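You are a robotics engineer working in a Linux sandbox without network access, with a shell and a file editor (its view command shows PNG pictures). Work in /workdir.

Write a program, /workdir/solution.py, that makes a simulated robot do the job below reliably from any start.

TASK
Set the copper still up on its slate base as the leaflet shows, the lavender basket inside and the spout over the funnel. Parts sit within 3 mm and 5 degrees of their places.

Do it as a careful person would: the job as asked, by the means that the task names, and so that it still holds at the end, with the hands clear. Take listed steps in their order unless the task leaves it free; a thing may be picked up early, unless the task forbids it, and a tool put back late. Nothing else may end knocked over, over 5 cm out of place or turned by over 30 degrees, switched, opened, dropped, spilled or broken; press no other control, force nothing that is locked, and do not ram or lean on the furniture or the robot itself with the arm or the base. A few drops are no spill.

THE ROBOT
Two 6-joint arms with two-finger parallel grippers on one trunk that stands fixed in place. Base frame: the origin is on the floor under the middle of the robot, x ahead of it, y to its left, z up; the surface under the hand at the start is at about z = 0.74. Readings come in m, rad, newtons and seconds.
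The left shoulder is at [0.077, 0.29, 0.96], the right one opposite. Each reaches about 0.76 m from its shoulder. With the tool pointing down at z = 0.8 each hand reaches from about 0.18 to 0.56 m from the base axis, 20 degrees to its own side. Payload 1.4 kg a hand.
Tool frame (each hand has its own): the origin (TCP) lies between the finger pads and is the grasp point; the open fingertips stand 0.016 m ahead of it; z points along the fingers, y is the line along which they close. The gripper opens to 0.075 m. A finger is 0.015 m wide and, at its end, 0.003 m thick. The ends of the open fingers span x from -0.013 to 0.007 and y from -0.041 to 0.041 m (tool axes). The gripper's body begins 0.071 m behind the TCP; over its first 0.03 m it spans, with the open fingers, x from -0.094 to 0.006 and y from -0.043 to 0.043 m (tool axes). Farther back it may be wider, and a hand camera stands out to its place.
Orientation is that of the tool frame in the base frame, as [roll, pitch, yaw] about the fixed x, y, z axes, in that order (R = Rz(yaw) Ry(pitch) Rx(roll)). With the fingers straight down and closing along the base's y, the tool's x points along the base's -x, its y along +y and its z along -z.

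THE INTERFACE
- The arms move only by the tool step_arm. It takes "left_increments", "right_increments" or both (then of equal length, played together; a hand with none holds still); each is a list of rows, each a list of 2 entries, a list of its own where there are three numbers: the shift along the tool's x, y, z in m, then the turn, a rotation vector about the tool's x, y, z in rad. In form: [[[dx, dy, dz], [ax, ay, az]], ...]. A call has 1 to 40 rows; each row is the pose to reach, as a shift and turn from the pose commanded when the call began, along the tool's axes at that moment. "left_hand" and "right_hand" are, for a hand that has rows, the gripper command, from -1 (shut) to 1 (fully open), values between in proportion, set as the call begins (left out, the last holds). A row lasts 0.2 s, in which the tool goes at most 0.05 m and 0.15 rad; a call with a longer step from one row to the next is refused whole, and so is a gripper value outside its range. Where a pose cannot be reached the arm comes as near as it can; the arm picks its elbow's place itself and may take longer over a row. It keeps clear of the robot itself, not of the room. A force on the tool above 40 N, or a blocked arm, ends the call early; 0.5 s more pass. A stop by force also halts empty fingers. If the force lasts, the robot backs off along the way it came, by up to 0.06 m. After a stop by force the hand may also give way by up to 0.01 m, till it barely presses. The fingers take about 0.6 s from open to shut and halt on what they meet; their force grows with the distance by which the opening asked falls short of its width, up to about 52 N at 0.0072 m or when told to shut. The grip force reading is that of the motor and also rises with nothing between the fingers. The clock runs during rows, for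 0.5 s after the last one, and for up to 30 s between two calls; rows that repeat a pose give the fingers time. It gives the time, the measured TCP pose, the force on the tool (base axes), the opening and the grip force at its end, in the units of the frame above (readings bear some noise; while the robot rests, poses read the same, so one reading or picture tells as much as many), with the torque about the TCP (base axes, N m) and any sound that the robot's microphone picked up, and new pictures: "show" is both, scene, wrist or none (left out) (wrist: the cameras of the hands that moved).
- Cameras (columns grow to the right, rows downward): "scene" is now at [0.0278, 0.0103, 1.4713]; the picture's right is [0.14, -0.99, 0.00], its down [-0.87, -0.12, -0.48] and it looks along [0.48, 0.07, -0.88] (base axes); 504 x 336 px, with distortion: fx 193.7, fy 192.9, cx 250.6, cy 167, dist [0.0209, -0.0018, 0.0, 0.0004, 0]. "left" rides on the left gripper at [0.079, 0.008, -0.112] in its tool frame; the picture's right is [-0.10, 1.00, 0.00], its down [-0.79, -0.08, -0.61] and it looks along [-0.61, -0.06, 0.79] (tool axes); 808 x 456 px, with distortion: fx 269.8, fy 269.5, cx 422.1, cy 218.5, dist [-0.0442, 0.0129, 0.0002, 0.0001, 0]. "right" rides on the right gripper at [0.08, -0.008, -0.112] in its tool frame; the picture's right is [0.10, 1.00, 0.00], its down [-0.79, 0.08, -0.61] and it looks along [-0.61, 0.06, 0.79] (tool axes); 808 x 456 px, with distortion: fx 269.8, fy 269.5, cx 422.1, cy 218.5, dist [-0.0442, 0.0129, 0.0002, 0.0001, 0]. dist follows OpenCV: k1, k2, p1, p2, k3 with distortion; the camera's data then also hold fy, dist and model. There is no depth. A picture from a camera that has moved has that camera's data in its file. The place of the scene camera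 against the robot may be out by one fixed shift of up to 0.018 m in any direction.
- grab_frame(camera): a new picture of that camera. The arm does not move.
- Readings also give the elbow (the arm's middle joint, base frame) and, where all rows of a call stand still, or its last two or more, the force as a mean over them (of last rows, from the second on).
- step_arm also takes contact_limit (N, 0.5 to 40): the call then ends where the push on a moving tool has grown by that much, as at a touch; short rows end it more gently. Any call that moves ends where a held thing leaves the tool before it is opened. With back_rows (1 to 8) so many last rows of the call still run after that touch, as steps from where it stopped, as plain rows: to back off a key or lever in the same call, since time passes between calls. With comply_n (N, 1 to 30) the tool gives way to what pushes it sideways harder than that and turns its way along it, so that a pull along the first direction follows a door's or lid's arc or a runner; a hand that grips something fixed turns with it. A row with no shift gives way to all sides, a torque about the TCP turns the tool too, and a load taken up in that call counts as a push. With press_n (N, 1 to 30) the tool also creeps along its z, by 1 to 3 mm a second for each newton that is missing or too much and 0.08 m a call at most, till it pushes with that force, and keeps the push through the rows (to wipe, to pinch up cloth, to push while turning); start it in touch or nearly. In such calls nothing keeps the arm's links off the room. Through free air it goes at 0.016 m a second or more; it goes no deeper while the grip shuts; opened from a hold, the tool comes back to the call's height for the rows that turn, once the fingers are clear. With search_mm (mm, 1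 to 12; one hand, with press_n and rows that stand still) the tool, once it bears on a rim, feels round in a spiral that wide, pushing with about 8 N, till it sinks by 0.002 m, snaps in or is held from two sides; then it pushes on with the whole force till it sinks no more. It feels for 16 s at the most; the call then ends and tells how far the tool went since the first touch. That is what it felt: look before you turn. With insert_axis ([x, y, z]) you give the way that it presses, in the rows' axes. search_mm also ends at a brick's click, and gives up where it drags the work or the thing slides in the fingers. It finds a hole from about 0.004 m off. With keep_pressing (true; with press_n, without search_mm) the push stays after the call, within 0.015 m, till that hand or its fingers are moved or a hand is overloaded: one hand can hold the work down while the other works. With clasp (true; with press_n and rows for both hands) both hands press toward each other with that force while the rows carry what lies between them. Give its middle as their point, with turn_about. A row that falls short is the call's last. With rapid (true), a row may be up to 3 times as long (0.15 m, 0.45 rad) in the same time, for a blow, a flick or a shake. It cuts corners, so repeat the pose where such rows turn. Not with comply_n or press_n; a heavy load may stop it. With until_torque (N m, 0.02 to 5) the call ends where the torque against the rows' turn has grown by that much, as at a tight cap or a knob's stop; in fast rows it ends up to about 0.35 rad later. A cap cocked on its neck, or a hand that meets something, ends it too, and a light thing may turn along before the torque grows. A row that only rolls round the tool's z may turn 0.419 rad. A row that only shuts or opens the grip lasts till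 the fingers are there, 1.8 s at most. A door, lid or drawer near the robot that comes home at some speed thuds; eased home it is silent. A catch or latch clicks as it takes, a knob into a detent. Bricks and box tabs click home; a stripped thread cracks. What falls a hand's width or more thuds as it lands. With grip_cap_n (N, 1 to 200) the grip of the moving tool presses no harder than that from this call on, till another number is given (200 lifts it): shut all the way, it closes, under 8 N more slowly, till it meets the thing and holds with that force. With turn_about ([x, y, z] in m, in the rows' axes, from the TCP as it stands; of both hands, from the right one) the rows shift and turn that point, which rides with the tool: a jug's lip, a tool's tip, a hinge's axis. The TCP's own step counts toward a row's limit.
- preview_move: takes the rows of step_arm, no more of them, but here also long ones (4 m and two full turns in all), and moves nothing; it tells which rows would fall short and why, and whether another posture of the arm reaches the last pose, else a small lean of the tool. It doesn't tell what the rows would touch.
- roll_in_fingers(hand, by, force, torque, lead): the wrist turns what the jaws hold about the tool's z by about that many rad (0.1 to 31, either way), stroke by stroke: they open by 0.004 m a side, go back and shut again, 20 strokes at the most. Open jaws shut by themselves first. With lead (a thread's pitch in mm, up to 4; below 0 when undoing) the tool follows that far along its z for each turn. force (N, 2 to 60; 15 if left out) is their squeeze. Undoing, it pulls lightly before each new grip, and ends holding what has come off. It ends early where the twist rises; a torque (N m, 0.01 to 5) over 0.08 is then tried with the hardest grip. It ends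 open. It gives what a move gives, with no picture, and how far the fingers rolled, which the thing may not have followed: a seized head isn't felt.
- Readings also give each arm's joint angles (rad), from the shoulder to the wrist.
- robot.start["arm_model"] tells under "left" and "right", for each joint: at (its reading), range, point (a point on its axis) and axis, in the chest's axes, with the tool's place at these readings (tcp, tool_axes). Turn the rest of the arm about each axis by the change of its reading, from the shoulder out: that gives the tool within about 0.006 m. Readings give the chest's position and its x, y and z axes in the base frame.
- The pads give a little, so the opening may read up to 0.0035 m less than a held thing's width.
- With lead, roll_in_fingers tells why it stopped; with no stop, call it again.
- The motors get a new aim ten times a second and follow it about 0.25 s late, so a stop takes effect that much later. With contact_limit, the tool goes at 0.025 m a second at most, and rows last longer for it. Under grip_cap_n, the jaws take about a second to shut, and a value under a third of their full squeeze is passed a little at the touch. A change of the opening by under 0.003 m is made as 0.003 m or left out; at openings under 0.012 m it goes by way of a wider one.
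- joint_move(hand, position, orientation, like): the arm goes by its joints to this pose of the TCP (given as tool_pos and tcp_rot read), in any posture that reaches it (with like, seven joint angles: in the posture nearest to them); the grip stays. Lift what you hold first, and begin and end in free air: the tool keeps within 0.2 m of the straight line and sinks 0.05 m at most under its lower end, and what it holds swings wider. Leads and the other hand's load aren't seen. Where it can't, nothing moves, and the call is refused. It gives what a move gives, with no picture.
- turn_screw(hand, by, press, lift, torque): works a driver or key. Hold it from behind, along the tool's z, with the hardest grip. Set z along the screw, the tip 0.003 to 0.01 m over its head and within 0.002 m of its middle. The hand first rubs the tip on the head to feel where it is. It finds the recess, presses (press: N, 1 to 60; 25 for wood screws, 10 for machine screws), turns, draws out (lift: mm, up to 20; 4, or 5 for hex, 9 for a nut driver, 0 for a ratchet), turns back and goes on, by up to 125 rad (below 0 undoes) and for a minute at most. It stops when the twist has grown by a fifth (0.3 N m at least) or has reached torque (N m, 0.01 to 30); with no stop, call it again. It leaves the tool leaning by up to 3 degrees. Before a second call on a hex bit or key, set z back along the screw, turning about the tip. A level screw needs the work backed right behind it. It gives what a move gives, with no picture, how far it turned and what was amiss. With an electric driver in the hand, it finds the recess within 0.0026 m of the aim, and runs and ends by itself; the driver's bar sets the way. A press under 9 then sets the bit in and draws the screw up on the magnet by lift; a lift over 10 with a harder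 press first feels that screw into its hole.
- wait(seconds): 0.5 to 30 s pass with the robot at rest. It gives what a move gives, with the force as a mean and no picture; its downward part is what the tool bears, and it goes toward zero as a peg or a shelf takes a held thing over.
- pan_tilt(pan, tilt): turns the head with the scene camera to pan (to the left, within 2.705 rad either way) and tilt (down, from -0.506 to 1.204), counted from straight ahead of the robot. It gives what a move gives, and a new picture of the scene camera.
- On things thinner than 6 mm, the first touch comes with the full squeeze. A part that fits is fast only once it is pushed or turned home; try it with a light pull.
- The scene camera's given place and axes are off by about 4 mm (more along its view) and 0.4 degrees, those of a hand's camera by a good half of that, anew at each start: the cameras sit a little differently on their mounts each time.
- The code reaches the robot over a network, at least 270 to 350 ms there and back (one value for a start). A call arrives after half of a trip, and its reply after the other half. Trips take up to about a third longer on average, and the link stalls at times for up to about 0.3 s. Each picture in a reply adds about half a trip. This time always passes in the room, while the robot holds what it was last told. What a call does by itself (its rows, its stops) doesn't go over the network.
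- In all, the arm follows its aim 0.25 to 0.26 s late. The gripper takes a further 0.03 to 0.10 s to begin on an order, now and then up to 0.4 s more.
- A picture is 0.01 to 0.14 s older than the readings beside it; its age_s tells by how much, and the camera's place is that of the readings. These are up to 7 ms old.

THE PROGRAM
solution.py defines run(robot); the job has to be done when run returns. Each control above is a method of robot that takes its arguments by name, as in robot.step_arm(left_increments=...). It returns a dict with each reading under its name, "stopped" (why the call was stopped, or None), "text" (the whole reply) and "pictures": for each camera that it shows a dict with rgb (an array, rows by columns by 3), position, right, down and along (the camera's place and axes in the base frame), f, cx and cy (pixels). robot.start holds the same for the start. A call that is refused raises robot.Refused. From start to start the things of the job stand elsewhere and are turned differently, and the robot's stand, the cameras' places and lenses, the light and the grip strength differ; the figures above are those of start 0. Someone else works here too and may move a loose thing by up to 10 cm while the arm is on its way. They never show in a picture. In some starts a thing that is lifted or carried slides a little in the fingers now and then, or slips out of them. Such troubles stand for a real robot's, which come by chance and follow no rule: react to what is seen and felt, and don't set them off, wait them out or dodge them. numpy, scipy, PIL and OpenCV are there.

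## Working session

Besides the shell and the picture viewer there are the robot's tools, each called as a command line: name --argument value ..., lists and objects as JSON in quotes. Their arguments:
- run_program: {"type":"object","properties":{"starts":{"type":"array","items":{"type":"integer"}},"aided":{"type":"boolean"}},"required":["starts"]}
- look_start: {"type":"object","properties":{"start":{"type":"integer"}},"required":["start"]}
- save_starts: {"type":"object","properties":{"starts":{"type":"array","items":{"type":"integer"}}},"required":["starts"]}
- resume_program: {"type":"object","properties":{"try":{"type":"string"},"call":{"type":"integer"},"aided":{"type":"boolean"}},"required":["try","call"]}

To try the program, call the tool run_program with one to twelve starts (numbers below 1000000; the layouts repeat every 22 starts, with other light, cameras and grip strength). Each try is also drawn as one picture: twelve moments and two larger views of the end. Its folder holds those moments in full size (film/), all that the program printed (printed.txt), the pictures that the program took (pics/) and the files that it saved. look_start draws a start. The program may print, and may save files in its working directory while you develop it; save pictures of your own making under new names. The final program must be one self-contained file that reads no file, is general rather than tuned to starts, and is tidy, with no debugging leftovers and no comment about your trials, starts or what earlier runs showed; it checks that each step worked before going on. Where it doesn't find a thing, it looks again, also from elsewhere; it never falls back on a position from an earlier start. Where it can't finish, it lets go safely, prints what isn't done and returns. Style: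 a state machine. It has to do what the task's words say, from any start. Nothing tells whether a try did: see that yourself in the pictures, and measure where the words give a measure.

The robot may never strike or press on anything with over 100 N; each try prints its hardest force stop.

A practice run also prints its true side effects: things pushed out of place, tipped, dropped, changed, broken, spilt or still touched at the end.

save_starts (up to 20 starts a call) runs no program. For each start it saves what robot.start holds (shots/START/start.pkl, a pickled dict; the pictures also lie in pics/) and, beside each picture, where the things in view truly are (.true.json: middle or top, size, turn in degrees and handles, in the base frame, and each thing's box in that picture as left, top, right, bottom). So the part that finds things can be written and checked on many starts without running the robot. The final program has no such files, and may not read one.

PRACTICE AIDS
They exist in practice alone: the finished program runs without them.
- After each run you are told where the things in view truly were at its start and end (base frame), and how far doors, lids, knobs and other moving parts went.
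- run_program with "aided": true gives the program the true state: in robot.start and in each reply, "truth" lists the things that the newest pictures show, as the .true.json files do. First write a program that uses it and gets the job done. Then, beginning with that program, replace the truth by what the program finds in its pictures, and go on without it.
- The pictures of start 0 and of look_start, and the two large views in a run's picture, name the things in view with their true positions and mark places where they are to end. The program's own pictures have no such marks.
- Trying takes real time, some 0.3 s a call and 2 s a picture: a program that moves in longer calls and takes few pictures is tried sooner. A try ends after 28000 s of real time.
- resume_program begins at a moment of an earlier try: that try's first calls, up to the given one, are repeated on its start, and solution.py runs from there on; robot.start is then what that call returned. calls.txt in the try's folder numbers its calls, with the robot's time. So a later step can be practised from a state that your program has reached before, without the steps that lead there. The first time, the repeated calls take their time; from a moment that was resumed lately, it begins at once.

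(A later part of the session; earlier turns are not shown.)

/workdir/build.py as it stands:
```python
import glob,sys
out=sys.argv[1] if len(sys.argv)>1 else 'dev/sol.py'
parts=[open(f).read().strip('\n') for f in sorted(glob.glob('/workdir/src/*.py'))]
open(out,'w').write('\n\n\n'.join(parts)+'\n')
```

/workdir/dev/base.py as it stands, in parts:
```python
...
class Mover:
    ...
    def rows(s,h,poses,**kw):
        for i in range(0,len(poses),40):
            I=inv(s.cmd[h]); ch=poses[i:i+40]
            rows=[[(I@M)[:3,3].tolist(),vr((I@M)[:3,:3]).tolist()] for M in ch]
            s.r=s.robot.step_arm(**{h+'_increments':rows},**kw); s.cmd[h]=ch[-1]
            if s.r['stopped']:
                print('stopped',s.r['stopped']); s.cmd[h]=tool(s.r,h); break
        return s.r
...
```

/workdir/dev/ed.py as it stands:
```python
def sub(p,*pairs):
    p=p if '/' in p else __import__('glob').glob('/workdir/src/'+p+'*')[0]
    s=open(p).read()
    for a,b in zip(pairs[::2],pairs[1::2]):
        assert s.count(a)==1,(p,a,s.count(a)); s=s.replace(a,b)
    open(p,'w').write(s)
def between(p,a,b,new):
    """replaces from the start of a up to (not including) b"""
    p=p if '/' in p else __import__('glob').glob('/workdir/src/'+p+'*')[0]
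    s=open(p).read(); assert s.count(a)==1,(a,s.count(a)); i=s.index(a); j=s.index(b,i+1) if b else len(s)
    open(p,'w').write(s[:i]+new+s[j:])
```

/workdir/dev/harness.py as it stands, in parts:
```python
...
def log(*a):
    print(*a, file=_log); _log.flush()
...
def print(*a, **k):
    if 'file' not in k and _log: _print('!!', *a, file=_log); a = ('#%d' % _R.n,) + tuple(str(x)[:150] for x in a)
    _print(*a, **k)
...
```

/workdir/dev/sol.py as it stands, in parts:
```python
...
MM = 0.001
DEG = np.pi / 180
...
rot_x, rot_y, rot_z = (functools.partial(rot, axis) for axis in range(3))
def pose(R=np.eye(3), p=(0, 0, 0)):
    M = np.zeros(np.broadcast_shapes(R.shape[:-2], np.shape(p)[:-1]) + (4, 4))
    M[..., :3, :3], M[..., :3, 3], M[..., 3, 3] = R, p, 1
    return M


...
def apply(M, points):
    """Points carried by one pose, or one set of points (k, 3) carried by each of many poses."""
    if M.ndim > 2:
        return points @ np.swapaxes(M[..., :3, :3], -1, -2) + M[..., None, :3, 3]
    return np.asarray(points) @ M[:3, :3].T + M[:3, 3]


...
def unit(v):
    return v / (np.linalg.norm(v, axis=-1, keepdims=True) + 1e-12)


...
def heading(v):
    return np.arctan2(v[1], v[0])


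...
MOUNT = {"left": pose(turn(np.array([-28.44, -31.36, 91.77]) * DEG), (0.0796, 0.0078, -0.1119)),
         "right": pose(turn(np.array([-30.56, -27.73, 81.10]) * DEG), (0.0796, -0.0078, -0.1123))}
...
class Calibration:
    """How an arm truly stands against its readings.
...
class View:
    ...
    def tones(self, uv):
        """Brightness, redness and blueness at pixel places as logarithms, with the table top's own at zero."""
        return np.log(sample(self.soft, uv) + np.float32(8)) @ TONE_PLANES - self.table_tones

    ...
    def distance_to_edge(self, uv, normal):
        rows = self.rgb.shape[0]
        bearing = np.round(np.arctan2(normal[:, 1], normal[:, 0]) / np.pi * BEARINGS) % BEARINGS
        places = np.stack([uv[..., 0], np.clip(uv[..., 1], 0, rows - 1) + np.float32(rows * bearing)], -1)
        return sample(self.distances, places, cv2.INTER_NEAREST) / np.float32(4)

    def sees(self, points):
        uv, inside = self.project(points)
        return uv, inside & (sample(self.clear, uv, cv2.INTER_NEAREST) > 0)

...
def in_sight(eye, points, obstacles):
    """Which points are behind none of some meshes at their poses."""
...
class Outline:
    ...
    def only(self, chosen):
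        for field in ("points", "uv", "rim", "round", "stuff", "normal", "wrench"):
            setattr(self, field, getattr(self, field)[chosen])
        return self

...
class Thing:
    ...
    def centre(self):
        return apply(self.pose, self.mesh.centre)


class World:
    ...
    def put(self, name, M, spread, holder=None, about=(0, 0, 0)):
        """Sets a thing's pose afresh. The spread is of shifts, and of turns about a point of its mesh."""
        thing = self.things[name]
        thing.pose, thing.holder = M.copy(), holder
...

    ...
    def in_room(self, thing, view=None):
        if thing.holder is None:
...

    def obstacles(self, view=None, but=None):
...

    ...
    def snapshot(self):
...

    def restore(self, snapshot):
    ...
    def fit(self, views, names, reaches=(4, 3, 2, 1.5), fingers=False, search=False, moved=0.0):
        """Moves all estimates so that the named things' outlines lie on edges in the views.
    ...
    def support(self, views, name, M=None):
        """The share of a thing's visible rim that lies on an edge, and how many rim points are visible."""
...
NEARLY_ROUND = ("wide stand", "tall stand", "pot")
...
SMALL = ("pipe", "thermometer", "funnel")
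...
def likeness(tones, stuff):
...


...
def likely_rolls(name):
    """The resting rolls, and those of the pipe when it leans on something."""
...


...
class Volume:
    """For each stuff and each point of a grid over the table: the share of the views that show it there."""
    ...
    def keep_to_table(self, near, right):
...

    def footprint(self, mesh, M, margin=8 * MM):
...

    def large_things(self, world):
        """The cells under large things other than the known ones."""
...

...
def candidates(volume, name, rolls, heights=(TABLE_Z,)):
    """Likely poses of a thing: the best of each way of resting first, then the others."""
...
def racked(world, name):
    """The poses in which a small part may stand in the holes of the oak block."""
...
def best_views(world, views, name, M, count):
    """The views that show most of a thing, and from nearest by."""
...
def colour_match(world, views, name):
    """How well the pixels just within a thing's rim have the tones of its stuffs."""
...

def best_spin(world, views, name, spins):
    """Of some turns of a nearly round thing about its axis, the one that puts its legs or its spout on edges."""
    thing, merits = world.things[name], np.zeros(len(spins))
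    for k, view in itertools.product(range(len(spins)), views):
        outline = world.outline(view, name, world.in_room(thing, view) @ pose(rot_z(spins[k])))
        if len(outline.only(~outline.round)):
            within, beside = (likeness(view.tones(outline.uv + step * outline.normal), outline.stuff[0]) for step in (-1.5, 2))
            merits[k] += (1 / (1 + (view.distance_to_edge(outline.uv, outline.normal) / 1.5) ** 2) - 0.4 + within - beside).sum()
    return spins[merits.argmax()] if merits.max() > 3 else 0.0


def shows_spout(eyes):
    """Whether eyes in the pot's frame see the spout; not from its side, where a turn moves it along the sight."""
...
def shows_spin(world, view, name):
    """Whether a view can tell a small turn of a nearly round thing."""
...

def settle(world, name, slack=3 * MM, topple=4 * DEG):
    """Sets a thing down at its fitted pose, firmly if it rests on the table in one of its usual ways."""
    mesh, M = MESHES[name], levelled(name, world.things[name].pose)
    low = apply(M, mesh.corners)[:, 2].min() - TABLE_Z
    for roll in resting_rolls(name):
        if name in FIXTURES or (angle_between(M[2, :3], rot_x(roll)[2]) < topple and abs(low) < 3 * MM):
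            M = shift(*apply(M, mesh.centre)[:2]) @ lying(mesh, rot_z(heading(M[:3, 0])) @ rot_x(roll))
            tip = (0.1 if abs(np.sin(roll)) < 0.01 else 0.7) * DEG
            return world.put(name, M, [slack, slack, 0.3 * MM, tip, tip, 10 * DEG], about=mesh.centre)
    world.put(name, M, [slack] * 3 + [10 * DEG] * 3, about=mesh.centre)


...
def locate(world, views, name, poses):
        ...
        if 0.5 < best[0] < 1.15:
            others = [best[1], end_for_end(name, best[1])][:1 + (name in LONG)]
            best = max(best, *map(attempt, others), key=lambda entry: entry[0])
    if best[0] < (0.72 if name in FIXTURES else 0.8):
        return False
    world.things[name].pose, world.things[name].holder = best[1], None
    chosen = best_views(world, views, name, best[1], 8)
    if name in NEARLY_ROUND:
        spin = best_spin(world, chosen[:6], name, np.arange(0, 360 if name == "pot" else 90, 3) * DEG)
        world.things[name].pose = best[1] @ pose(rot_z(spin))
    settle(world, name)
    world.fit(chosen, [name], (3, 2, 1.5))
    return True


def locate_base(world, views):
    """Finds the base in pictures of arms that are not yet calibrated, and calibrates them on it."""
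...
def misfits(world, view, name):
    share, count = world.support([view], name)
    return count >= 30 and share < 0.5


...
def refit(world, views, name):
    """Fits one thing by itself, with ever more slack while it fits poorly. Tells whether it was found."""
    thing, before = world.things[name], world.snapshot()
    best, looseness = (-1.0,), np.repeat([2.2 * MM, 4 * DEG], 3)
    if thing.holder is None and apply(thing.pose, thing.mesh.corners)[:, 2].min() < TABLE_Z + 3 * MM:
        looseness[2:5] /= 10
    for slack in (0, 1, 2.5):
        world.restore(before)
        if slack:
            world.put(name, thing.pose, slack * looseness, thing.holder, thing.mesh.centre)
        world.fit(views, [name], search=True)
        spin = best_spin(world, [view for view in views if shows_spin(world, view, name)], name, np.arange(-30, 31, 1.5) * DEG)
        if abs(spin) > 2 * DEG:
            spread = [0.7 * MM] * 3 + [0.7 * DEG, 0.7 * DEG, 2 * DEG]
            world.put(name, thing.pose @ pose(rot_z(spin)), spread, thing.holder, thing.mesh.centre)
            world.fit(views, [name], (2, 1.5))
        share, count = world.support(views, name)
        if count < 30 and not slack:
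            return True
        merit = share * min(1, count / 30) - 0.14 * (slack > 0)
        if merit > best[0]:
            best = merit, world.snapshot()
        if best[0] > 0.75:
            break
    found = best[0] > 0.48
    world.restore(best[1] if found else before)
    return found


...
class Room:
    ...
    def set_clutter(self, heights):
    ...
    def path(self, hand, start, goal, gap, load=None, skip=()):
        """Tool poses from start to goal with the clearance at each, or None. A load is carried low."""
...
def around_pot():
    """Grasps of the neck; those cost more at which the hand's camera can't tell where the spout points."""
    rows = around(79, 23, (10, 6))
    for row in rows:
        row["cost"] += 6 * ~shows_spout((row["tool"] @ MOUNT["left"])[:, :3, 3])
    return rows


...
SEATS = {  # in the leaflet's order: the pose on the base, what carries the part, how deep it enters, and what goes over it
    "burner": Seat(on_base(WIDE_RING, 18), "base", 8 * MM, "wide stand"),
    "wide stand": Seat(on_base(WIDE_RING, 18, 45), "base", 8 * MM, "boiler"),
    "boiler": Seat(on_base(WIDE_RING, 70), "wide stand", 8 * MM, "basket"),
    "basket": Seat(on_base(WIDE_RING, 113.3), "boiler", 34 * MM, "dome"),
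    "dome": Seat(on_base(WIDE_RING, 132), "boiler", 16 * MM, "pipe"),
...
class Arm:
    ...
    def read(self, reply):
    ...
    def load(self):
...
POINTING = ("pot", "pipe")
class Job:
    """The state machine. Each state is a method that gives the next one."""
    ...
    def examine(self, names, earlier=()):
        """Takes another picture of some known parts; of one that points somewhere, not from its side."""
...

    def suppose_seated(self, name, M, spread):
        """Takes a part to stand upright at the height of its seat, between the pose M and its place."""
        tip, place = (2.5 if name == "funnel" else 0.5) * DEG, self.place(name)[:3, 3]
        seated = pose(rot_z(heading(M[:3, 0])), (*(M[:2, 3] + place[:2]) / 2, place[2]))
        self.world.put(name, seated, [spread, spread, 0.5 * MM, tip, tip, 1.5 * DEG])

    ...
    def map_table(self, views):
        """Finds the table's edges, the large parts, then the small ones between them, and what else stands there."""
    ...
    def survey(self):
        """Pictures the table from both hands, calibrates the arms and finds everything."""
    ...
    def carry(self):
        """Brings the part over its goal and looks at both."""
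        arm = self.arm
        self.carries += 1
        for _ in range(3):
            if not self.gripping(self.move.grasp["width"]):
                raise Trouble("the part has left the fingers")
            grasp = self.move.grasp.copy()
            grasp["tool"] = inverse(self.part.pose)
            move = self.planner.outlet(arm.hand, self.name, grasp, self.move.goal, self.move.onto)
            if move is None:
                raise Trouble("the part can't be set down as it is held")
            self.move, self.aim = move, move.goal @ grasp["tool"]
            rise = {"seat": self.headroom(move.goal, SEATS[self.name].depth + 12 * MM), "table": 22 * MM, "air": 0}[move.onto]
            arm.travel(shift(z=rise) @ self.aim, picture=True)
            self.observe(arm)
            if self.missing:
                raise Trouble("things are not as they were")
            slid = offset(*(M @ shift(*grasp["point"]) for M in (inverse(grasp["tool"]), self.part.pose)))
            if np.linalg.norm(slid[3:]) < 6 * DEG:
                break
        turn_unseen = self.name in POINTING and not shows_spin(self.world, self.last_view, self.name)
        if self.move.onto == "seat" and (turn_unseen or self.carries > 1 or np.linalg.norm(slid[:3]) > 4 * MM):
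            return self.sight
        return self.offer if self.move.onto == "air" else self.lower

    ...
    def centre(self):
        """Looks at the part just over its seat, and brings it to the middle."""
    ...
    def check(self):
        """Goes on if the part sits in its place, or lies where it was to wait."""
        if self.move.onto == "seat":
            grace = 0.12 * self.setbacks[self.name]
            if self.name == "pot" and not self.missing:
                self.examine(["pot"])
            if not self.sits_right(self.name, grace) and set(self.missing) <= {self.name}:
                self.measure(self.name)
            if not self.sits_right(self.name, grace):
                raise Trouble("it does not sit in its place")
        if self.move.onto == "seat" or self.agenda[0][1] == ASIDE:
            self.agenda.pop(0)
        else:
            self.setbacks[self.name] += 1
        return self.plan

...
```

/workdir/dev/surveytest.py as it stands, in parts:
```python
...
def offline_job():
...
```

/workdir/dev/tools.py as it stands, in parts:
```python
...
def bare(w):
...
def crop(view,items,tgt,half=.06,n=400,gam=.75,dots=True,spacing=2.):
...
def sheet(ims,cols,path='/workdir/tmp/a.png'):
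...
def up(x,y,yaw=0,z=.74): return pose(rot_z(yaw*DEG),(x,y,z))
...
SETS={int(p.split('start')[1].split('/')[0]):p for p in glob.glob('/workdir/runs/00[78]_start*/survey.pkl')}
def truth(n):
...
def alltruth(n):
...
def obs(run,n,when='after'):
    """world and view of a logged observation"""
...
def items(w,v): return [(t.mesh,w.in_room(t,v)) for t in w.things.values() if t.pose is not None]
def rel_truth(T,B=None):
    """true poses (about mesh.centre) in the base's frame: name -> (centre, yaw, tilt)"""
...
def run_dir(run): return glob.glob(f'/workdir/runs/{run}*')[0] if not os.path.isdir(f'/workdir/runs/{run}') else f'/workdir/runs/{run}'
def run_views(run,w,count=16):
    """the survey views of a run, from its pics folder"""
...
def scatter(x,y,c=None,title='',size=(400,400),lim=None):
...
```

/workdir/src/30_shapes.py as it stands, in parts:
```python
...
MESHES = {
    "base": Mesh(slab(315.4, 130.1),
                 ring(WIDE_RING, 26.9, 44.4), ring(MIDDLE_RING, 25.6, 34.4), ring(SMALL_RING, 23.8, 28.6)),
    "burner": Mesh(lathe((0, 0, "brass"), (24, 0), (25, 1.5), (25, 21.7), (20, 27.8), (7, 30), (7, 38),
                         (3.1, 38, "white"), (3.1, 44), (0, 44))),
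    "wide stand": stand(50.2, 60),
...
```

```bash
cd /workdir && cat > tmp/e1.py <<'EOF'
from ed import *
between('50','def best_spin(','def settle(','''def best_spin(world, views, name, spins=np.arange(-30, 31, 1.5) * DEG):
    """The turn about its axis that best puts a nearly round thing's legs or spout on edges, and whether it stands out."""
    if name not in NEARLY_ROUND:
        return 0.0, False
    thing, merits = world.things[name], np.zeros(len(spins))
    for k, view in itertools.product(range(len(spins)), views):
        outline = world.outline(view, name, world.in_room(thing, view) @ pose(rot_z(spins[k])))
        if len(outline.only(~outline.round)):
            within, beside = (likeness(view.tones(outline.uv + step * outline.normal), outline.stuff[0]) for step in (-1.5, 2))
            merits[k] += (1 / (1 + (view.distance_to_edge(outline.uv, outline.normal) / 1.5) ** 2) - 0.4 + within - beside).sum()
    spin = spins[merits.argmax()]
    return spin, merits.max() > merits[np.abs(spins - spin) > 4 * DEG].max(initial=0) + 5


''')
sub('50','''        spin = best_spin(world, chosen[:6], name, np.arange(0, 360 if name == "pot" else 90, 3) * DEG)
''','''        spin, _ = best_spin(world, chosen[:6], name, np.arange(0, 360 if name == "pot" else 90, 3) * DEG)
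''',
'''        spin = best_spin(world, [view for view in views if shows_spin(world, view, name)], name, np.arange(-30, 31, 1.5) * DEG)
        if abs(spin) > 2 * DEG:
''','''        spin, plain = best_spin(world, views, name)
        if plain and abs(spin) > 2 * DEG:
''',
'''    share, count = world.support([view], name)
    return count >= 30 and share < 0.5
''','''    """Whether a view shows that a thing is not as estimated; of the pot, its turn counts too."""
    share, count = world.support([view], name)
    spin, plain = best_spin(world, [view], name) if name == "pot" and count >= 30 else (0.0, False)
    return count >= 30 and (share < 0.5 or plain and abs(spin) > 3.5 * DEG)
''')
sub('65','''        row["cost"] += 6 * ~shows_spout((row["tool"] @ MOUNT["left"])[:, :3, 3])
''','''        eyes = (row["tool"] @ MOUNT["left"])[:, :3, 3]
        behind, beside = unit(eyes[:, :2])[:, 0] < -0.4, np.abs(unit(eyes - (0.06, 0, 0.02))[:, 1]) > 0.8
        row["cost"] += 6 * (behind | beside)
''')
sub('80','''        turn_unseen = self.name in POINTING and not shows_spin(self.world, self.last_view, self.name)
''','''        turn_unseen = self.name in POINTING and not best_spin(self.world, [self.last_view], self.name)[1]
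''',
'''            if self.name == "pot" and not self.missing:
                self.examine(["pot"])
''','''            if self.name == "pot":
                self.find_spout()
''',
'''    def suppose_seated(''','''    def find_spout(self):
        """Looks at the seated pot till a picture shows where its spout points."""
        views = []
        while len(views) < 4 and not self.missing and not best_spin(self.world, views[-1:], "pot")[1]:
            views.append(self.examine(["pot"], views))

    def suppose_seated(''')
EOF
./py tmp/e1.py; python build.py; grep -n "shows_spout\|shows_spin" src/*; cat tmp/ld.py; ./py tmp/ld.py 025 026; ./py tmp/ld.py 027
```

```text
from tools import *
import re
D=collections.defaultdict(list)
V=lambda s:np.array([float(x) for x in s.split()])
for r in sorted(sum([glob.glob(f'/workdir/runs/{p}*/log.txt') for p in sys.argv[1:]],[])):
    L=open(r).read(); E=pickle.load(open(os.path.dirname(r)+'/end.pkl','rb')); B=E['world'][2]['base'][0][:3,:3]
    for m in re.finditer(r'CENTRE ([a-z ]+) #(\d+)(.*?)SET_DOWN(.*?)RELEASE(.*?)CHECK[^\n]*\n +SITS \[([^\]]*)\]',L,re.S):
        if 'PLAN' in m.group(0) or 'CARRY' in m.group(0): continue
        n=m.group(1); pre=re.findall(r'miss \[([^\]]*)\]',L[m.start()-300:m.start()]+m.group(3)); dn=re.findall(r'miss \[([^\]]*)\]',m.group(4))
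        s=B@SEATS[n].pose[:3,:3]@V(m.group(6))
        D[n].append(np.r_[V(pre[-1]),V(dn[0]),V(dn[-1]),len(dn),s,int(r.split('start')[1].split('/')[0]),int(m.group(2))])
A=[]
for k,v in D.items():
    v=np.array(v); A.append(v); rms=lambda a:np.sqrt((a**2).sum(1).mean())
    print('%-12s'%k,len(v),'pre %.2f z%.1f'%(rms(v[:,:2]),v[:,2].mean()),'| first %.2f'%rms(v[:,3:5]),v[:,3:6].mean(0).round(1),'| two pushes',(v[:,9]>1).sum(),'| last %.2f'%rms(v[:,6:8]),'| sits %.2f'%rms(v[:,10:12]),v[:,10:13].mean(0).round(1),'| sits-last %.2f'%rms(v[:,10:12]-v[:,6:8]),'max %.1f'%np.hypot(v[:,10],v[:,11]).max())
A=np.vstack(A); two=A[:,9]>1
for g,nm in((~two,'one'),(two,'two')): print(nm,g.sum(),'sits rms %.2f'%np.sqrt((A[g,10:12]**2).sum(1).mean()),'mean',A[g,10:12].mean(0),'last',A[g,6:9].mean(0),A[g,6:9].std(0))
sheet([scatter(A[:,6],A[:,10],two,'last x vs sits x'),scatter(A[:,7],A[:,11],two,'last y vs sits y'),scatter(A[:,5],A[:,3],two,'first z vs first x'),scatter(A[:,0],A[:,3],two,'pre x vs first x')],4)
burner       16 pre 0.70 z0.1 | first 0.77 [ 0.3 -0.3  1.7] | two pushes 3 | last 0.74 | sits 1.16 [ 0.1 -0.3  0.4] | sits-last 1.00 max 1.9
wide stand   16 pre 0.85 z-0.4 | first 1.05 [ 0.6 -0.4  1.1] | two pushes 0 | last 1.05 | sits 1.01 [ 0.3 -0.6 -0.1] | sits-last 0.63 max 1.7
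boiler       17 pre 0.53 z-0.0 | first 0.80 [ 0.3 -0.1  1.5] | two pushes 1 | last 0.72 | sits 0.95 [ 0.2 -0.5  0.3] | sits-last 0.84 max 1.9
basket       17 pre 0.43 z0.1 | first 0.91 [ 0.3 -0.4  1.5] | two pushes 0 | last 0.91 | sits 1.00 [ 0.1 -0.6  0.4] | sits-last 0.89 max 1.9
dome         19 pre 0.45 z0.1 | first 0.84 [ 0.4 -0.1  1.7] | two pushes 1 | last 0.89 | sits 1.30 [ 0.4 -0.6  0.4] | sits-last 1.02 max 2.9
flask        16 pre 0.53 z0.1 | first 0.77 [0.2 0.4 2.2] | two pushes 5 | last 0.79 | sits 1.03 [0.3 0.7 0.4] | sits-last 0.88 max 2.1
funnel       15 pre 0.64 z0.2 | first 0.99 [0.6 0.3 1.8] | two pushes 2 | last 1.00 | sits 1.11 [0.8 0.3 0.4] | sits-last 0.78 max 1.8
tall stand   15 pre 0.51 z-0.1 | first 0.97 [0.5 0.4 1. ] | two pushes 0 | last 0.97 | sits 1.12 [ 0.4  0.4 -0. ] | sits-last 0.57 max 1.8
pot          17 pre 0.38 z-0.0 | first 0.91 [0.4 0.4 1.6] | two pushes 0 | last 0.91 | sits 1.38 [0.4 0.6 0.6] | sits-last 0.85 max 2.4
pipe         15 pre 0.59 z-0.2 | first 0.56 [0.1 0.1 1.6] | two pushes 0 | last 0.56 | sits 1.06 [0.2 0.5 0.6] | sits-last 0.95 max 1.9
thermometer  15 pre 0.51 z0.0 | first 0.94 [ 0.5 -0.1  1.8] | two pushes 3 | last 1.25 | sits 1.64 [0.1 0.4 0.4] | sits-last 1.70 max 4.0
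one 163 sits rms 1.15 mean [ 0.27 -0.02] last [0.36 0.02 1.47] [0.52 0.55 0.42]
two 15 sits rms 1.44 mean [0.59 0.15] last [ 0.72 -0.02  5.78] [0.79 0.96 1.21]
burner       8 pre 0.43 z-0.2 | first 0.58 [-0.1 -0.   0.7] | two pushes 0 | last 0.58 | sits 1.23 [0.  0.1 0.2] | sits-last 1.18 max 2.1
wide stand   8 pre 0.96 z0.0 | first 0.69 [ 0.3 -0.1  0.5] | two pushes 0 | last 0.69 | sits 0.86 [ 0.2 -0.1 -0.1] | sits-last 0.51 max 1.2
boiler       8 pre 0.62 z-0.2 | first 0.71 [0.2 0.1 0.9] | two pushes 0 | last 0.71 | sits 0.95 [-0.  -0.7  0.4] | sits-last 1.16 max 1.4
basket       8 pre 0.36 z-0.2 | first 0.69 [ 0.4 -0.3  0.9] | two pushes 0 | last 0.69 | sits 1.39 [ 0.6 -0.4  0.2] | sits-last 1.08 max 2.8
dome         9 pre 0.66 z-0.4 | first 0.66 [0.4 0.  1. ] | two pushes 0 | last 0.66 | sits 1.25 [ 0.6 -0.5  0.4] | sits-last 0.98 max 2.7
flask        8 pre 0.50 z-0.4 | first 0.63 [0.4 0.1 1.3] | two pushes 0 | last 0.63 | sits 1.09 [0.3 0.7 0.4] | sits-last 1.05 max 2.1
funnel       8 pre 0.57 z-0.5 | first 0.36 [0.  0.1 1. ] | two pushes 0 | last 0.36 | sits 1.20 [0.4 0.4 0.9] | sits-last 1.26 max 2.3
tall stand   8 pre 0.83 z0.4 | first 0.95 [0.4 0.3 0.7] | two pushes 0 | last 0.95 | sits 1.12 [ 0.5  0.5 -0.1] | sits-last 0.61 max 1.6
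pot          11 pre 0.38 z-0.1 | first 0.93 [0.1 0.4 1. ] | two pushes 0 | last 0.93 | sits 1.19 [0.6 0.5 0.6] | sits-last 1.15 max 2.2
pipe         8 pre 0.45 z-0.6 | first 0.43 [-0.2  0.   0.9] | two pushes 0 | last 0.43 | sits 0.84 [-0.   0.1  0.8] | sits-last 0.78 max 1.9
thermometer  7 pre 0.39 z-0.1 | first 0.62 [ 0.2 -0.3  1.5] | two pushes 1 | last 0.82 | sits 0.89 [ 0.4 -0.1  0.6] | sits-last 0.70 max 1.4
one 90 sits rms 1.11 mean [0.33 0.05] last [0.18 0.06 0.92] [0.49 0.45 0.54]
two 1 sits rms 1.22 mean [ 1.2 -0.2] last [ 1.4 -0.6  4.3] [0. 0. 0.]
```

```bash
cd /workdir && cat > tmp/tr4.py <<'EOF'
# true landing error, radial/tangential from the placing arm's shoulder, and along the tool's axes
from tools import *
import re
D=collections.defaultdict(list)
for r in sorted(sum([glob.glob(f'/workdir/runs/{p}*') for p in sys.argv[1:]],[])):
    L=open(r+'/log.txt').read(); B=None
    for m in re.finditer(r'CHECK ([a-z ]+) #(\d+)[^\n]*\n +SITS',L):
        k,n=m.group(1),int(m.group(2)); o=pickle.load(open(r+'/obs%04d.pkl'%n,'rb')); T=o['truth']; B=T.get('base',B)
        if k not in T or B is None or T[k]['tilt']>3: continue
        Bm=o['after'][2]['base'][0]; Bt=up(*B['centre'][:2],heading(Bm[:3,0])/DEG); c=MESHES[k].centre.copy()
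        yaw=(T[k]['yaw']-B['yaw'])*DEG if k=='pot' else 0
        e=(np.array(T[k]['centre'])-apply(Bt@SEATS[k].pose@pose(rot_z(yaw)),c))[:2]*1e3
        M=o['after'][2][k][0]; est=(apply(M,c*(k=='pipe'))-apply(Bm@SEATS[k].pose,c*(k=='pipe')))[:2]*1e3
        rad=unit(M[:2,3]-(.077,.29*(1 if o['hand']=='left' else -1))); tan=np.array([-rad[1],rad[0]])*(1 if o['hand']=='left' else -1)
        if np.linalg.norm(e)<4: D[k].append([e@rad,e@tan,est@rad,est@tan])
A=[]
for k,v in D.items():
    v=np.array(v); A.append(v); print('%-12s'%k,len(v),'true',v[:,:2].mean(0),v[:,:2].std(0),'est',v[:,2:].mean(0),v[:,2:].std(0))
A=np.vstack(A); print(A.mean(0),A.std(0))
EOF
./py tmp/tr4.py 024 025 026; ./py tmp/tr4.py 027
```

```text
burner       24 true [ 0.58 -0.58] [0.66 0.77] est [ 0.48 -0.38] [0.47 0.86]
wide stand   24 true [ 0.55 -0.29] [0.69 0.74] est [ 0.58 -0.16] [0.56 0.54]
boiler       25 true [ 0.72 -0.35] [0.8  0.76] est [ 0.38 -0.18] [0.51 0.56]
basket       25 true [ 0.46 -0.51] [0.8  0.86] est [ 0.45 -0.25] [0.51 0.57]
dome         27 true [ 0.96 -0.75] [0.88 0.85] est [ 0.42 -0.12] [0.93 0.58]
flask        24 true [ 0.45 -0.38] [0.52 0.72] est [ 0.55 -0.29] [0.48 0.52]
funnel       23 true [0.75 0.24] [0.71 0.68] est [0.81 0.4 ] [0.53 0.66]
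tall stand   23 true [0.32 0.34] [0.64 0.84] est [0.6  0.02] [0.57 0.62]
pot          26 true [ 1.12 -0.21] [0.73 0.79] est [ 0.76 -0.18] [0.7  0.67]
pipe         22 true [0.66 0.28] [0.68 0.63] est [ 0.56 -0.05] [0.57 0.69]
thermometer  22 true [1.23 0.28] [0.58 0.93] est [ 0.26 -0.15] [0.72 1.13]
[ 0.71 -0.19  0.53 -0.13] [0.76 0.87 0.63 0.71]
burner       8 true [ 0.11 -0.16] [0.77 0.63] est [-0.17  0.29] [0.91 0.76]
wide stand   8 true [ 0.21 -0.32] [0.72 0.51] est [ 0.27 -0.06] [0.67 0.5 ]
boiler       8 true [ 0.59 -0.56] [0.56 0.53] est [ 0.22 -0.58] [0.51 0.3 ]
basket       8 true [ 0.67 -0.43] [0.49 0.56] est [ 1.07 -0.2 ] [0.66 0.7 ]
dome         9 true [ 0.88 -0.23] [0.66 0.66] est [ 0.48 -0.18] [0.91 0.66]
flask        8 true [ 0.64 -0.83] [0.33 0.56] est [ 0.62 -0.38] [0.6  0.33]
funnel       8 true [ 0.26 -0.17] [0.34 0.7 ] est [0.55 0.13] [0.63 1.18]
tall stand   8 true [ 0.52 -0.09] [0.94 0.46] est [ 0.72 -0.11] [0.68 0.47]
pot          11 true [ 1.2  -0.24] [0.77 0.75] est [0.64 0.11] [0.83 0.43]
pipe         8 true [0.72 0.22] [0.45 0.54] est [ 0.25 -0.24] [0.52 0.58]
thermometer  7 true [0.73 0.21] [0.55 0.41] est [0.42 0.2 ] [0.62 0.4 ]
[ 0.61 -0.24  0.47 -0.09] [0.71 0.66 0.77 0.67]
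```

```bash
cd /workdir && sed -n 1,40p src/10*; cat dev/surveytest.py; ./st runs/027_start106 2>&1 | cut -c1-300
```

```text
# ---------------------------------------------------------------- the arms

SHOULDER = {"left": np.array([0.06, 0.3, 0.96]), "right": np.array([0.06, -0.3, 0.96])}
UPPER_ARM, FOREARM, WRIST = 0.264, np.array([-0.06, 0, 0.245]), 0.074
HAND = np.array([0.044, 0, 0.1663])
JOINT_AXIS = (2, 1, 1, 1, 0, 2)
JOINT_LOW = np.array([-2.58, -1.536, 0.035, -1.536, -1.536, -2.059])
JOINT_HIGH = np.array([2.58, 2.059, 3.054, 1.536, 1.536, 2.059])
LINK_MASS = ((1, 1.2, (0, 0, 0.13)), (2, 0.9, (-0.05, 0, 0.12)), (3, 0.45, (0, 0, 0.06)),
             (4, 0.35, (0, 0, 0)), (5, 0.7, (0.005, 0, 0.07)))
MOUNT = {"left": pose(turn(np.array([-28.44, -31.36, 91.77]) * DEG), (0.0796, 0.0078, -0.1119)),
         "right": pose(turn(np.array([-30.56, -27.73, 81.10]) * DEG), (0.0796, -0.0078, -0.1123))}


def link_frames(hand, q):
    """For joint angles (..., 6): the frame after each joint, then the tool's."""
    frames = [np.eye(4)]
    for k, origin in enumerate((SHOULDER[hand], (0.02, 0, 0), (0, 0, UPPER_ARM), FOREARM, (0, 0, WRIST), (0, 0, 0))):
        frames.append(frames[-1] @ pose(rot(JOINT_AXIS[k], q[..., k]), origin))
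    return frames[1:] + [frames[-1] @ shift(*HAND)]


def forward(hand, q):
    return link_frames(hand, q)[-1]


def solve_joints(hand, M, offsets=0.0):
    """Joint angles for tool poses (..., 4, 4) and how far they stay from every limit (rad)."""
    R = M[..., :3, :3]
    wrist = M[..., :3, 3] - R @ HAND - SHOULDER[hand]
    yaw = np.arctan2(wrist[..., 1], wrist[..., 0])
    c, s = np.cos(yaw)[..., None], np.sin(yaw)[..., None]
    ahead, aside = c * R[..., 0, :] + s * R[..., 1, :], c * R[..., 1, :] - s * R[..., 0, :]
    pitch = np.arctan2(ahead[..., 2], R[..., 2, 2]) % (2 * np.pi)
    x = np.hypot(wrist[..., 0], wrist[..., 1]) - 0.02 - WRIST * np.sin(pitch)
    z = wrist[..., 2] - WRIST * np.cos(pitch)
    length = np.linalg.norm(FOREARM)
    cos_elbow = (x * x + z * z - UPPER_ARM ** 2 - length ** 2) / (2 * UPPER_ARM * length)
    elbow = np.arccos(np.clip(cos_elbow, -1, 1))
    q1 = np.arctan2(x, z) - np.arctan2(length * np.sin(elbow), UPPER_ARM + length * np.cos(elbow))
from tools import *
def offline_job():
    j=Job.__new__(Job); j.world=World(); j.things=j.world.things; j.room=Room(j.world); j.planner=Planner(j.world,j.room); j.arms={}; j.missing={}; return j
def test(key):
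    j=offline_job(); w=j.world
    if key.isdigit(): n=int(key); V=survey(n,w); T=alltruth(n)
    else: n=int(key.split('start')[1]); V=run_views(key,w); T=truth(n)
    t0=time.time(); ok=locate_base(w,V); t1=time.time(); j.map_table(V); t2=time.time()
    R=rel_truth(T); B=inverse(w.things['base'].pose); s=''
    for k,t in w.things.items():
        if t.pose is None: s+=' MISSING %s'%k
        elif k in R:
            e=(apply(B,t.centre())*1e3-R[k][0])
            if np.linalg.norm(e)>5: s+=' %s %s'%(k,e.round())
    print(key,ok,'%.0f+%.0fs'%(t1-t0,t2-t1),s,flush=True)
    pickle.dump(dict(world=bare(w),edges=(j.room.near_edge,j.room.right_edge),H=j.room.heights,plays=[v.play for v in V]),open(f'/workdir/tmp/map{n}.pkl','wb'))
def mapped(n):
    j=offline_job(); d=pickle.load(open(f'/workdir/tmp/map{n}.pkl','rb')); j.world.restore(d['world']); j.room.near_edge,j.room.right_edge=d['edges']; j.room.set_clutter(d['H'])
    for h in HANDS: j.room.set_arm(h,PARK[h],0.07); j.world.tools[h]=PARK[h]
    return j
if __name__=='__main__':
    for k in sys.argv[1:]: test(k)
027_start106 True 6+23s  thermometer [ 143. -101.   15.]
```

```bash
cd /workdir && cat > tmp/t1.py <<'EOF'
from surveytest import *
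import sol
key=sys.argv[1]; j=offline_job(); w=j.world; V=run_views(key,w); T=truth(int(key.split('start')[1]))
locate_base(w,V); vols={}
f0=Job.find
def f(s,name,volume,views,*a,**k):
    vols[name]=volume; return f0(s,name,volume,views,*a,**k)
Job.find=f
j.map_table(V); name='thermometer'; vol=vols[name]
print('found',w.things[name].pose is not None and w.things[name].centre(),'true',T[name]['centre'])
for M in candidates(vol,name,likely_rolls(name)): print(apply(M,MESHES[name].centre),end=' ')
c=np.array(T[name]['centre']); print(); ims=[]
for k,v in enumerate(V):
    uv,ok=v.sees(c[None]); vis=in_sight(v.eye,c[None],w.obstacles(but=name))[0]
    if ok[0]: print(k,v.hand,v.eye,'vis',vis,uv[0]); ims.append(crop(v,[],c,.06,200,dots=False))
if w.things[name].pose is not None:
    for v in best_views(w,V,name,w.things[name].pose,4): ims.append(crop(v,items(w,v),w.things[name].centre(),.06,200))
    ch=best_views(w,V,name,w.things[name].pose,5); print(len(ch),w.support(ch,name),colour_match(w,ch,name))
ims.append(cv2.resize(np.dstack([(vol.share(s)[0]*255).astype(np.uint8) for s in ('table','white','oak')])[:50,50:130],(320,200),interpolation=cv2.INTER_NEAREST)[:,60:260])
sheet(ims,6)
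EOF
./py tmp/t1.py 027_start106
```

```text
found [ 0.36 -0.22  0.76] true [0.189, -0.231, 0.749]
[0.22 0.4  0.75] [0.16 0.13 0.75] [ 0.18 -0.21  0.75] [0.15 0.03 0.75] [0.22 0.38 0.75] [0.22 0.4  0.75] 
2 left [0.2  0.05 1.08] vis True [215.55  70.48]
3 left [0.26 0.13 1.08] vis True [185.24 156.74]
8 right [ 0.19 -0.33  1.11] vis True [512.42   4.14]
10 right [ 0.27 -0.2   1.05] vis True [295.06  44.57]
11 right [ 0.18 -0.09  1.08] vis True [280.98   8.81]
4 (np.float64(0.9), np.int64(30)) 4.205769e-14
```

View /workdir/tmp/a.png

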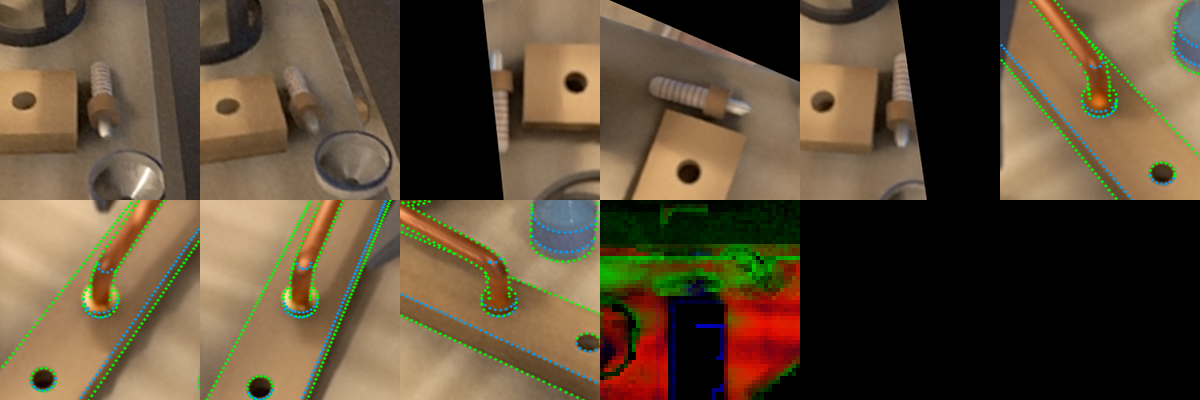

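```bash
cd /workdir && cat > tmp/t2.py <<'EOF'
from tools import *
run='027_start106'; c=np.array([0.189,-0.231,0.749]); ims=[]
for f in sorted(glob.glob(run_dir(run)+'/obs*.pkl')):
    n=int(f[-8:-4])
    if n<317 or n>430: continue
    o=pickle.load(open(f,'rb')); M=o['after'][2]['thermometer'][0]
    w,v=obs(run,n); uv,ok=v.sees(c[None]); vis=in_sight(v.eye,c[None],w.obstacles(but='thermometer'))[0]
    print(n,v.hand[0],'%.2f'%np.linalg.norm(v.eye-c) if ok[0] and vis else '-','' if M is None else apply(M,MESHES['thermometer'].centre),end='; ')
    if ok[0] and vis and len(ims)<18: ims.append(crop(v,[],c,.06,200,dots=False))
sheet(ims,6)
EOF
./py tmp/t2.py
```

```text
317 l - [0.54 0.14 0.76]; 320 l - ; 321 l - ; 322 l - ; 323 l - ; 325 r - ; 326 r - ; 327 r - ; 328 r 0.41 ; 330 l - ; 331 l - ; 332 l - ; 333 l - ; 335 r - ; 336 r - ; 340 l - ; 341 l - ; 342 l 0.57 ; 344 r - ; 345 r - ; 346 r - ; 347 r - ; 349 l - ; 350 l - ; 351 l 0.98 ; 352 l - ; 354 r 0.34 ; 355 r - ; 356 r - ; 359 r - ; 361 l - ; 362 l 0.78 ; 364 r - ; 365 r - ; 366 r - ; 368 l - ; 369 l 0.52 ; 370 l 0.69 ; 371 l - ; 372 l - ; 373 l - ; 374 l - ; 375 l - ; 378 l 0.58 ; 379 l - ; 380 l 0.74 ; 381 l - ; 382 l - ; 384 r - ; 385 r - ; 386 r - ; 387 r - ; 388 r 0.26 ; 390 l - ; 391 l - ; 392 l - ; 393 l - ; 396 l - ; 397 l - ; 398 l 0.75 ; 400 r - ; 401 r - ; 402 r - ; 404 l - [0.67 0.42 0.76]; 405 l - ; 406 l - ; 407 l - ; 408 l 0.84 ; 409 l - ; 410 l 0.88 ; 412 r - ; 413 r - ; 414 r - ; 415 r - ; 416 r - ; 417 r 0.34 ; 419 l - ; 420 l - ; 421 l - ; 422 l 0.89 ; 423 l - ; 424 l - ; 426 l - [0.59 0.07 0.74]; 427 l - ; 428 l - ; 429 l - ; 430 l - ; 
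```

View /workdir/tmp/a.png

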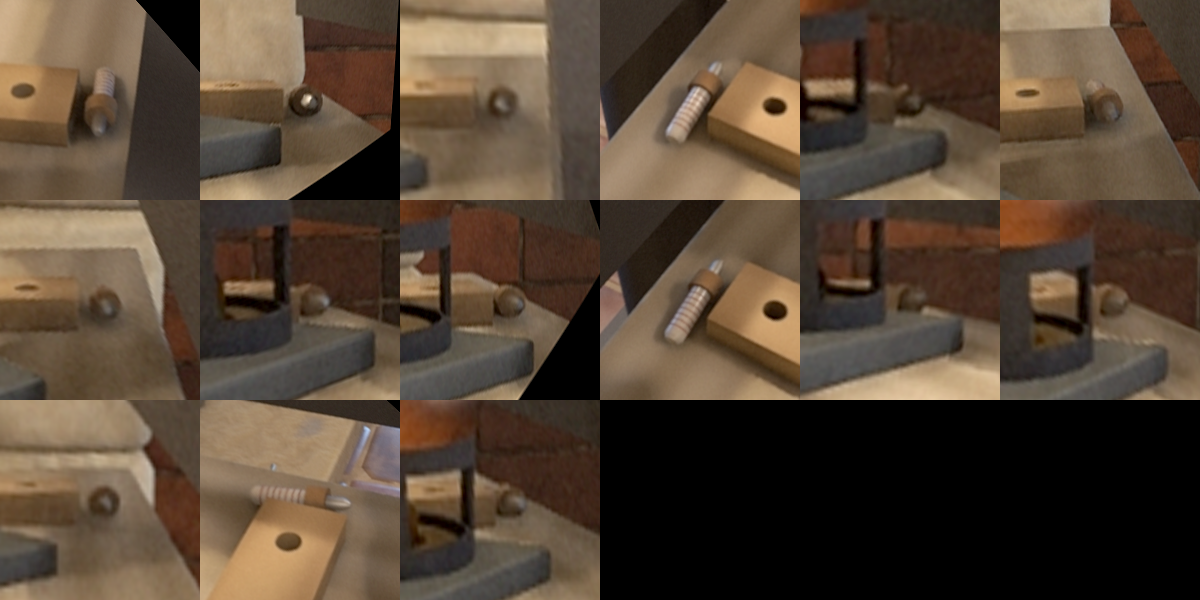

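```bash
cd /workdir && ls tmp/map*.pkl | wc -l; ls -d runs/0{19,2}*_start* | while read d; do n=${d##*start}; c=$(ls $d/pics/*.png 2>/dev/null | wc -l); echo -n "${d#runs/}:$c "; done; df -h /workdir | tail -1; ls runs/027_start106/pics | head -40 | tr '\n' ' '; ./py -c "
from tools import *
print(sorted(SETS))"
```

```text
42
019_start11:3 019_start6:3 020_start18:3 021_start10:82 021_start12:70 021_start14:76 021_start16:82 021_start18:88 021_start20:114 021_start5:66 021_start7:82 022_start3:19 023_start45:95 023_start46:72 023_start47:69 023_start48:92 023_start50:111 023_start52:90 023_start55:78 023_start62:96 023_start64:81 024_start66:89 024_start71:86 024_start73:86 024_start75:95 024_start79:90 024_start82:92 024_start85:88 024_start87:96 025_start65:109 025_start76:88 025_start78:88 025_start80:89 025_start81:86 025_start83:89 025_start84:88 025_start86:89 026_start79:94 026_start89:83 026_start90:94 026_start91:84 026_start92:60 026_start94:144 026_start96:82 026_start99:98 027_start101:92 027_start103:96 027_start106:235 027_start109:97 027_start110:104 027_start114:82 027_start118:82 027_start119:86 /dev/vda        252G   10G   72G  13% /
000_left.json 000_left.png 000_right.json 000_right.png 000_scene.json 000_scene.png 004_left.json 004_left.png 005_left.json 005_left.png 006_left.json 006_left.png 008_left.json 008_left.png 009_left.json 009_left.png 011_left.json 011_left.png 012_left.json 012_left.png 014_left.json 014_left.png 017_right.json 017_right.png 018_right.json 018_right.png 020_right.json 020_right.png 021_right.json 021_right.png 023_right.json 023_right.png 024_right.json 024_right.png 026_right.json 026_right.png 027_right.json 027_right.png 030_right.json 030_right.png [0, 2, 4, 6, 8, 11, 13, 15, 17, 19, 21, 31]
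```

```bash
cd /workdir && mkdir -p tmp/sv && cat > dev/small.py <<'EOF'
"""small.py [cache|eval] : margins of the small-part finder over all saved surveys"""
from surveytest import *
import sol
from multiprocessing import Pool
exec(os.environ.get('PATCH',''))
KEYS=[os.path.basename(d) for d in sorted(glob.glob('/workdir/runs/02[1-9]_start*')+glob.glob('/workdir/runs/03*_start*')) if len(glob.glob(d+'/pics/*.png'))>18]+[str(n) for n in sorted(SETS)]
def load(key):
    j=offline_job(); w=j.world
    if key.isdigit(): n=int(key); V=survey(n,w); T=alltruth(n)
    else: n=int(key.split('start')[1]); V=run_views(key,w); T=truth(n)
    return j,w,V,T
def cache(key):
    if os.path.exists(f'/workdir/tmp/sv/{key}.pkl'): return
    j,w,V,T=load(key); locate_base(w,V); j.map_table(V)
    pickle.dump(dict(world=bare(w),edges=(j.room.near_edge,j.room.right_edge),H=j.room.heights,plays=[v.play for v in V]),open(f'/workdir/tmp/sv/{key}.pkl','wb'))
def cached(key):
    j,w,V,T=load(key); d=pickle.load(open(f'/workdir/tmp/sv/{key}.pkl','rb')); v,c,p,_=d['world']
    w.restore((v,linalg.block_diag(c,*[np.diag((Calibration.PLAY*.3)**2)]*len(V)),p,dict(zip(V,d['plays']))))
    j.room.near_edge,j.room.right_edge=d['edges']; j.room.set_clutter(d['H'])
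    R=rel_truth(T); j.true={k:apply(w.things['base'].pose,R[k][0]*MM) for k in R}
    return j,w,V
def evaluate(key):
    j,w,V=cached(key); out=[]; poses={k:w.things[k].pose for k in SMALL}
    for k in SMALL: w.things[k].pose=None
    V=[v for v in V if not misfits(w,v,'base')]
    vol=Volume(V); vol.keep_to_table(j.room.near_edge,j.room.right_edge); between=Volume(V,w.obstacles()); between.on_table=vol.on_table
    between.barred=ndimage.binary_dilation(vol.large_things(w),iterations=2)
    for name in SMALL:
        mesh=MESHES[name]; rows=[]; before=w.snapshot(); rk=racked(w,name)
        for i,M in enumerate(rk+list(candidates(between,name,likely_rolls(name)))):
            ch=best_views(w,V,name,M,5)
            if not ch: continue
            w.put(name,M,[3.5*MM,3.5*MM,3*MM,6*DEG,6*DEG,(4 if mesh.radius>.08 else 12)*DEG],about=mesh.centre); w.fit(ch,[name],(3,2),search=True)
            s,c=w.support(ch,name); rows.append((i-len(rk),np.linalg.norm(apply(M,mesh.centre)-j.true.get(name,0))*1e3,np.linalg.norm(w.things[name].centre()-j.true.get(name,0))*1e3,s,c,colour_match(w,ch,name),len(ch),*w.things[name].centre()))
            w.restore(before)
        out.append((key,name,np.array(rows)))
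        if poses[name] is not None and name in j.true and np.linalg.norm(apply(poses[name],mesh.centre)-j.true[name])<.01:
            w.things[name].pose=poses[name]
            if name!='pipe': between.barred|=between.footprint(mesh,poses[name])
    return out
if __name__=='__main__':
    with Pool(2,maxtasksperchild=4) as p:
        if sys.argv[1]=='cache': p.map(cache,KEYS,1)
        else: pickle.dump(sum(p.map(evaluate,KEYS,1),[]),open('/workdir/tmp/small.pkl','wb'))
EOF
(time ./py dev/small.py cache; time ./py dev/small.py eval) 2>&1 | tail -20
```

```text
Still running in the background as job /tmp/bash_jobs.1000/881388a50c47 (pid 1305).
```

```bash
cd /workdir && cat /tmp/bash_jobs.1000/881388a50c47/stdout; cat > tmp/sm2.py <<'EOF'
from tools import *
D=pickle.load(open('/workdir/tmp/small.pkl','rb')); P=[]
for name in SMALL:
    ranks=[]; ts=[]; fs=[]; notes=[]
    for key,k,r in D:
        if k!=name: continue
        sc=r[:,3]*np.minimum(1,r[:,4]/40)+.5*r[:,5]; ok=r[:,2]<5; near=r[:,2]<16; far=r[:,2]>30
        t=sc[ok].max() if ok.any() else 0; f=sc[far].max() if far.any() else 0
        ranks.append(r[near,0].min() if near.any() else 99); ts.append(t); fs.append(f)
        if ok.any(): i=np.flatnonzero(ok)[sc[ok].argmax()]; P.append((SMALL.index(name),1,*r[i,3:7]))
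        if far.any(): i=np.flatnonzero(far)[sc[far].argmax()]; P.append((SMALL.index(name),0,*r[i,3:7]))
        if t<.95 or f>.72 or ranks[-1]>2: notes.append('%s t%.2f(near %.2f) f%.2f%s r%d'%(key.replace('_start','/'),t,sc[near].max(initial=0),f,r[i,3:6].round(2).tolist() if f>.72 else '',ranks[-1]))
    print(name,len(ts),'ranks',collections.Counter(int(x) for x in ranks),'true',np.percentile(ts,(0,5,10,50)),'false',np.percentile(fs,(50,90,100))); print('   ','; '.join(notes))
P=np.array(P); sheet([scatter(P[P[:,0]==k,2]*np.minimum(1,P[P[:,0]==k,3]/40),P[P[:,0]==k,4],P[P[:,0]==k,1],SMALL[k]+' edge vs colour (red true)',lim=((0,1),(0,1))) for k in range(3)],3)
EOF
./py tmp/sm2.py
```

```text
                                     ~~~~^^^^^^^^^^^^^^^^^^^^^^^^^^^^^^^^^^^
FileNotFoundError: [Errno 2] No such file or directory: '/workdir/tmp/sv/022_start3.pkl'
"""

The above exception was the direct cause of the following exception:

Traceback (most recent call last):
  File "/workdir/dev/small.py", line 44, in <module>
    else: pickle.dump(sum(p.map(evaluate,KEYS,1),[]),open('/workdir/tmp/small.pkl','wb'))
                          ~~~~~^^^^^^^^^^^^^^^^^
FileNotFoundError: [Errno 2] No such file or directory: '/workdir/tmp/sv/022_start3.pkl'

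real	10m57.082s
user	20m51.451s
sys	0m12.674sTraceback (most recent call last):
  File "/workdir/tmp/sm2.py", line 2, in <module>
    D=pickle.load(open('/workdir/tmp/small.pkl','rb')); P=[]
                  ~~~~^^^^^^^^^^^^^^^^^^^^^^^^^^^^^^^
FileNotFoundError: [Errno 2] No such file or directory: '/workdir/tmp/small.pkl'
```

View /workdir/tmp/a.png

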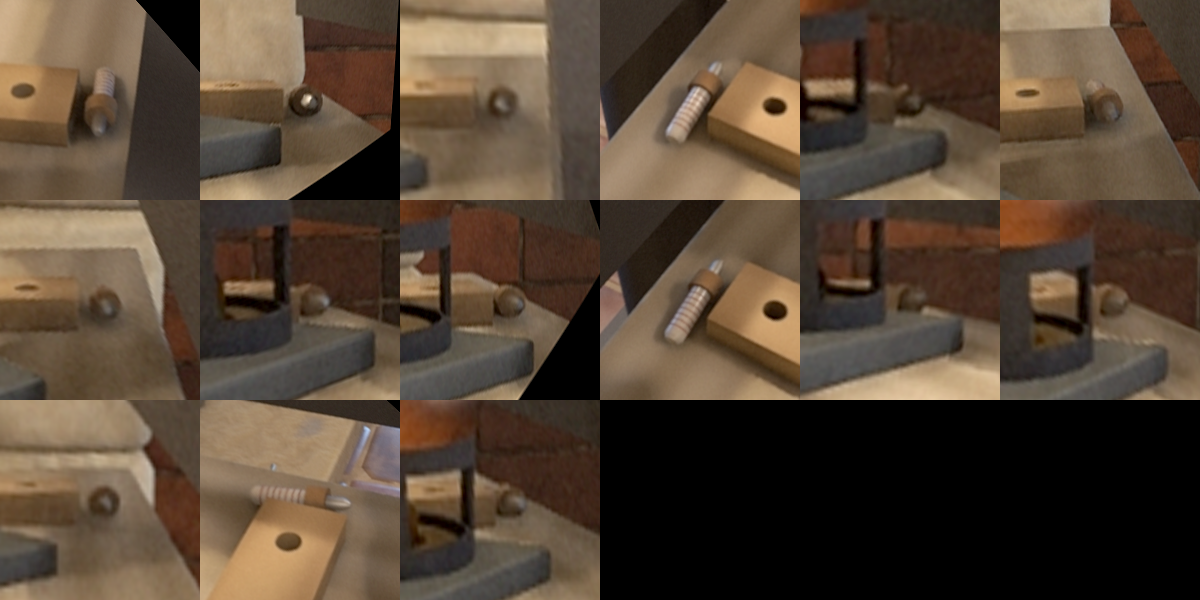

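```bash
cd /workdir && ls tmp/sv | wc -l; sed -i 's/>18\]+/>30]+/' dev/small.py; (time ./py dev/small.py cache; time ./py dev/small.py eval) 2>&1 | tail -8; ./py tmp/sm2.py
```

```text
61
Still running in the background as job /tmp/bash_jobs.1000/80dd0cb6ea94 (pid 1915).
```

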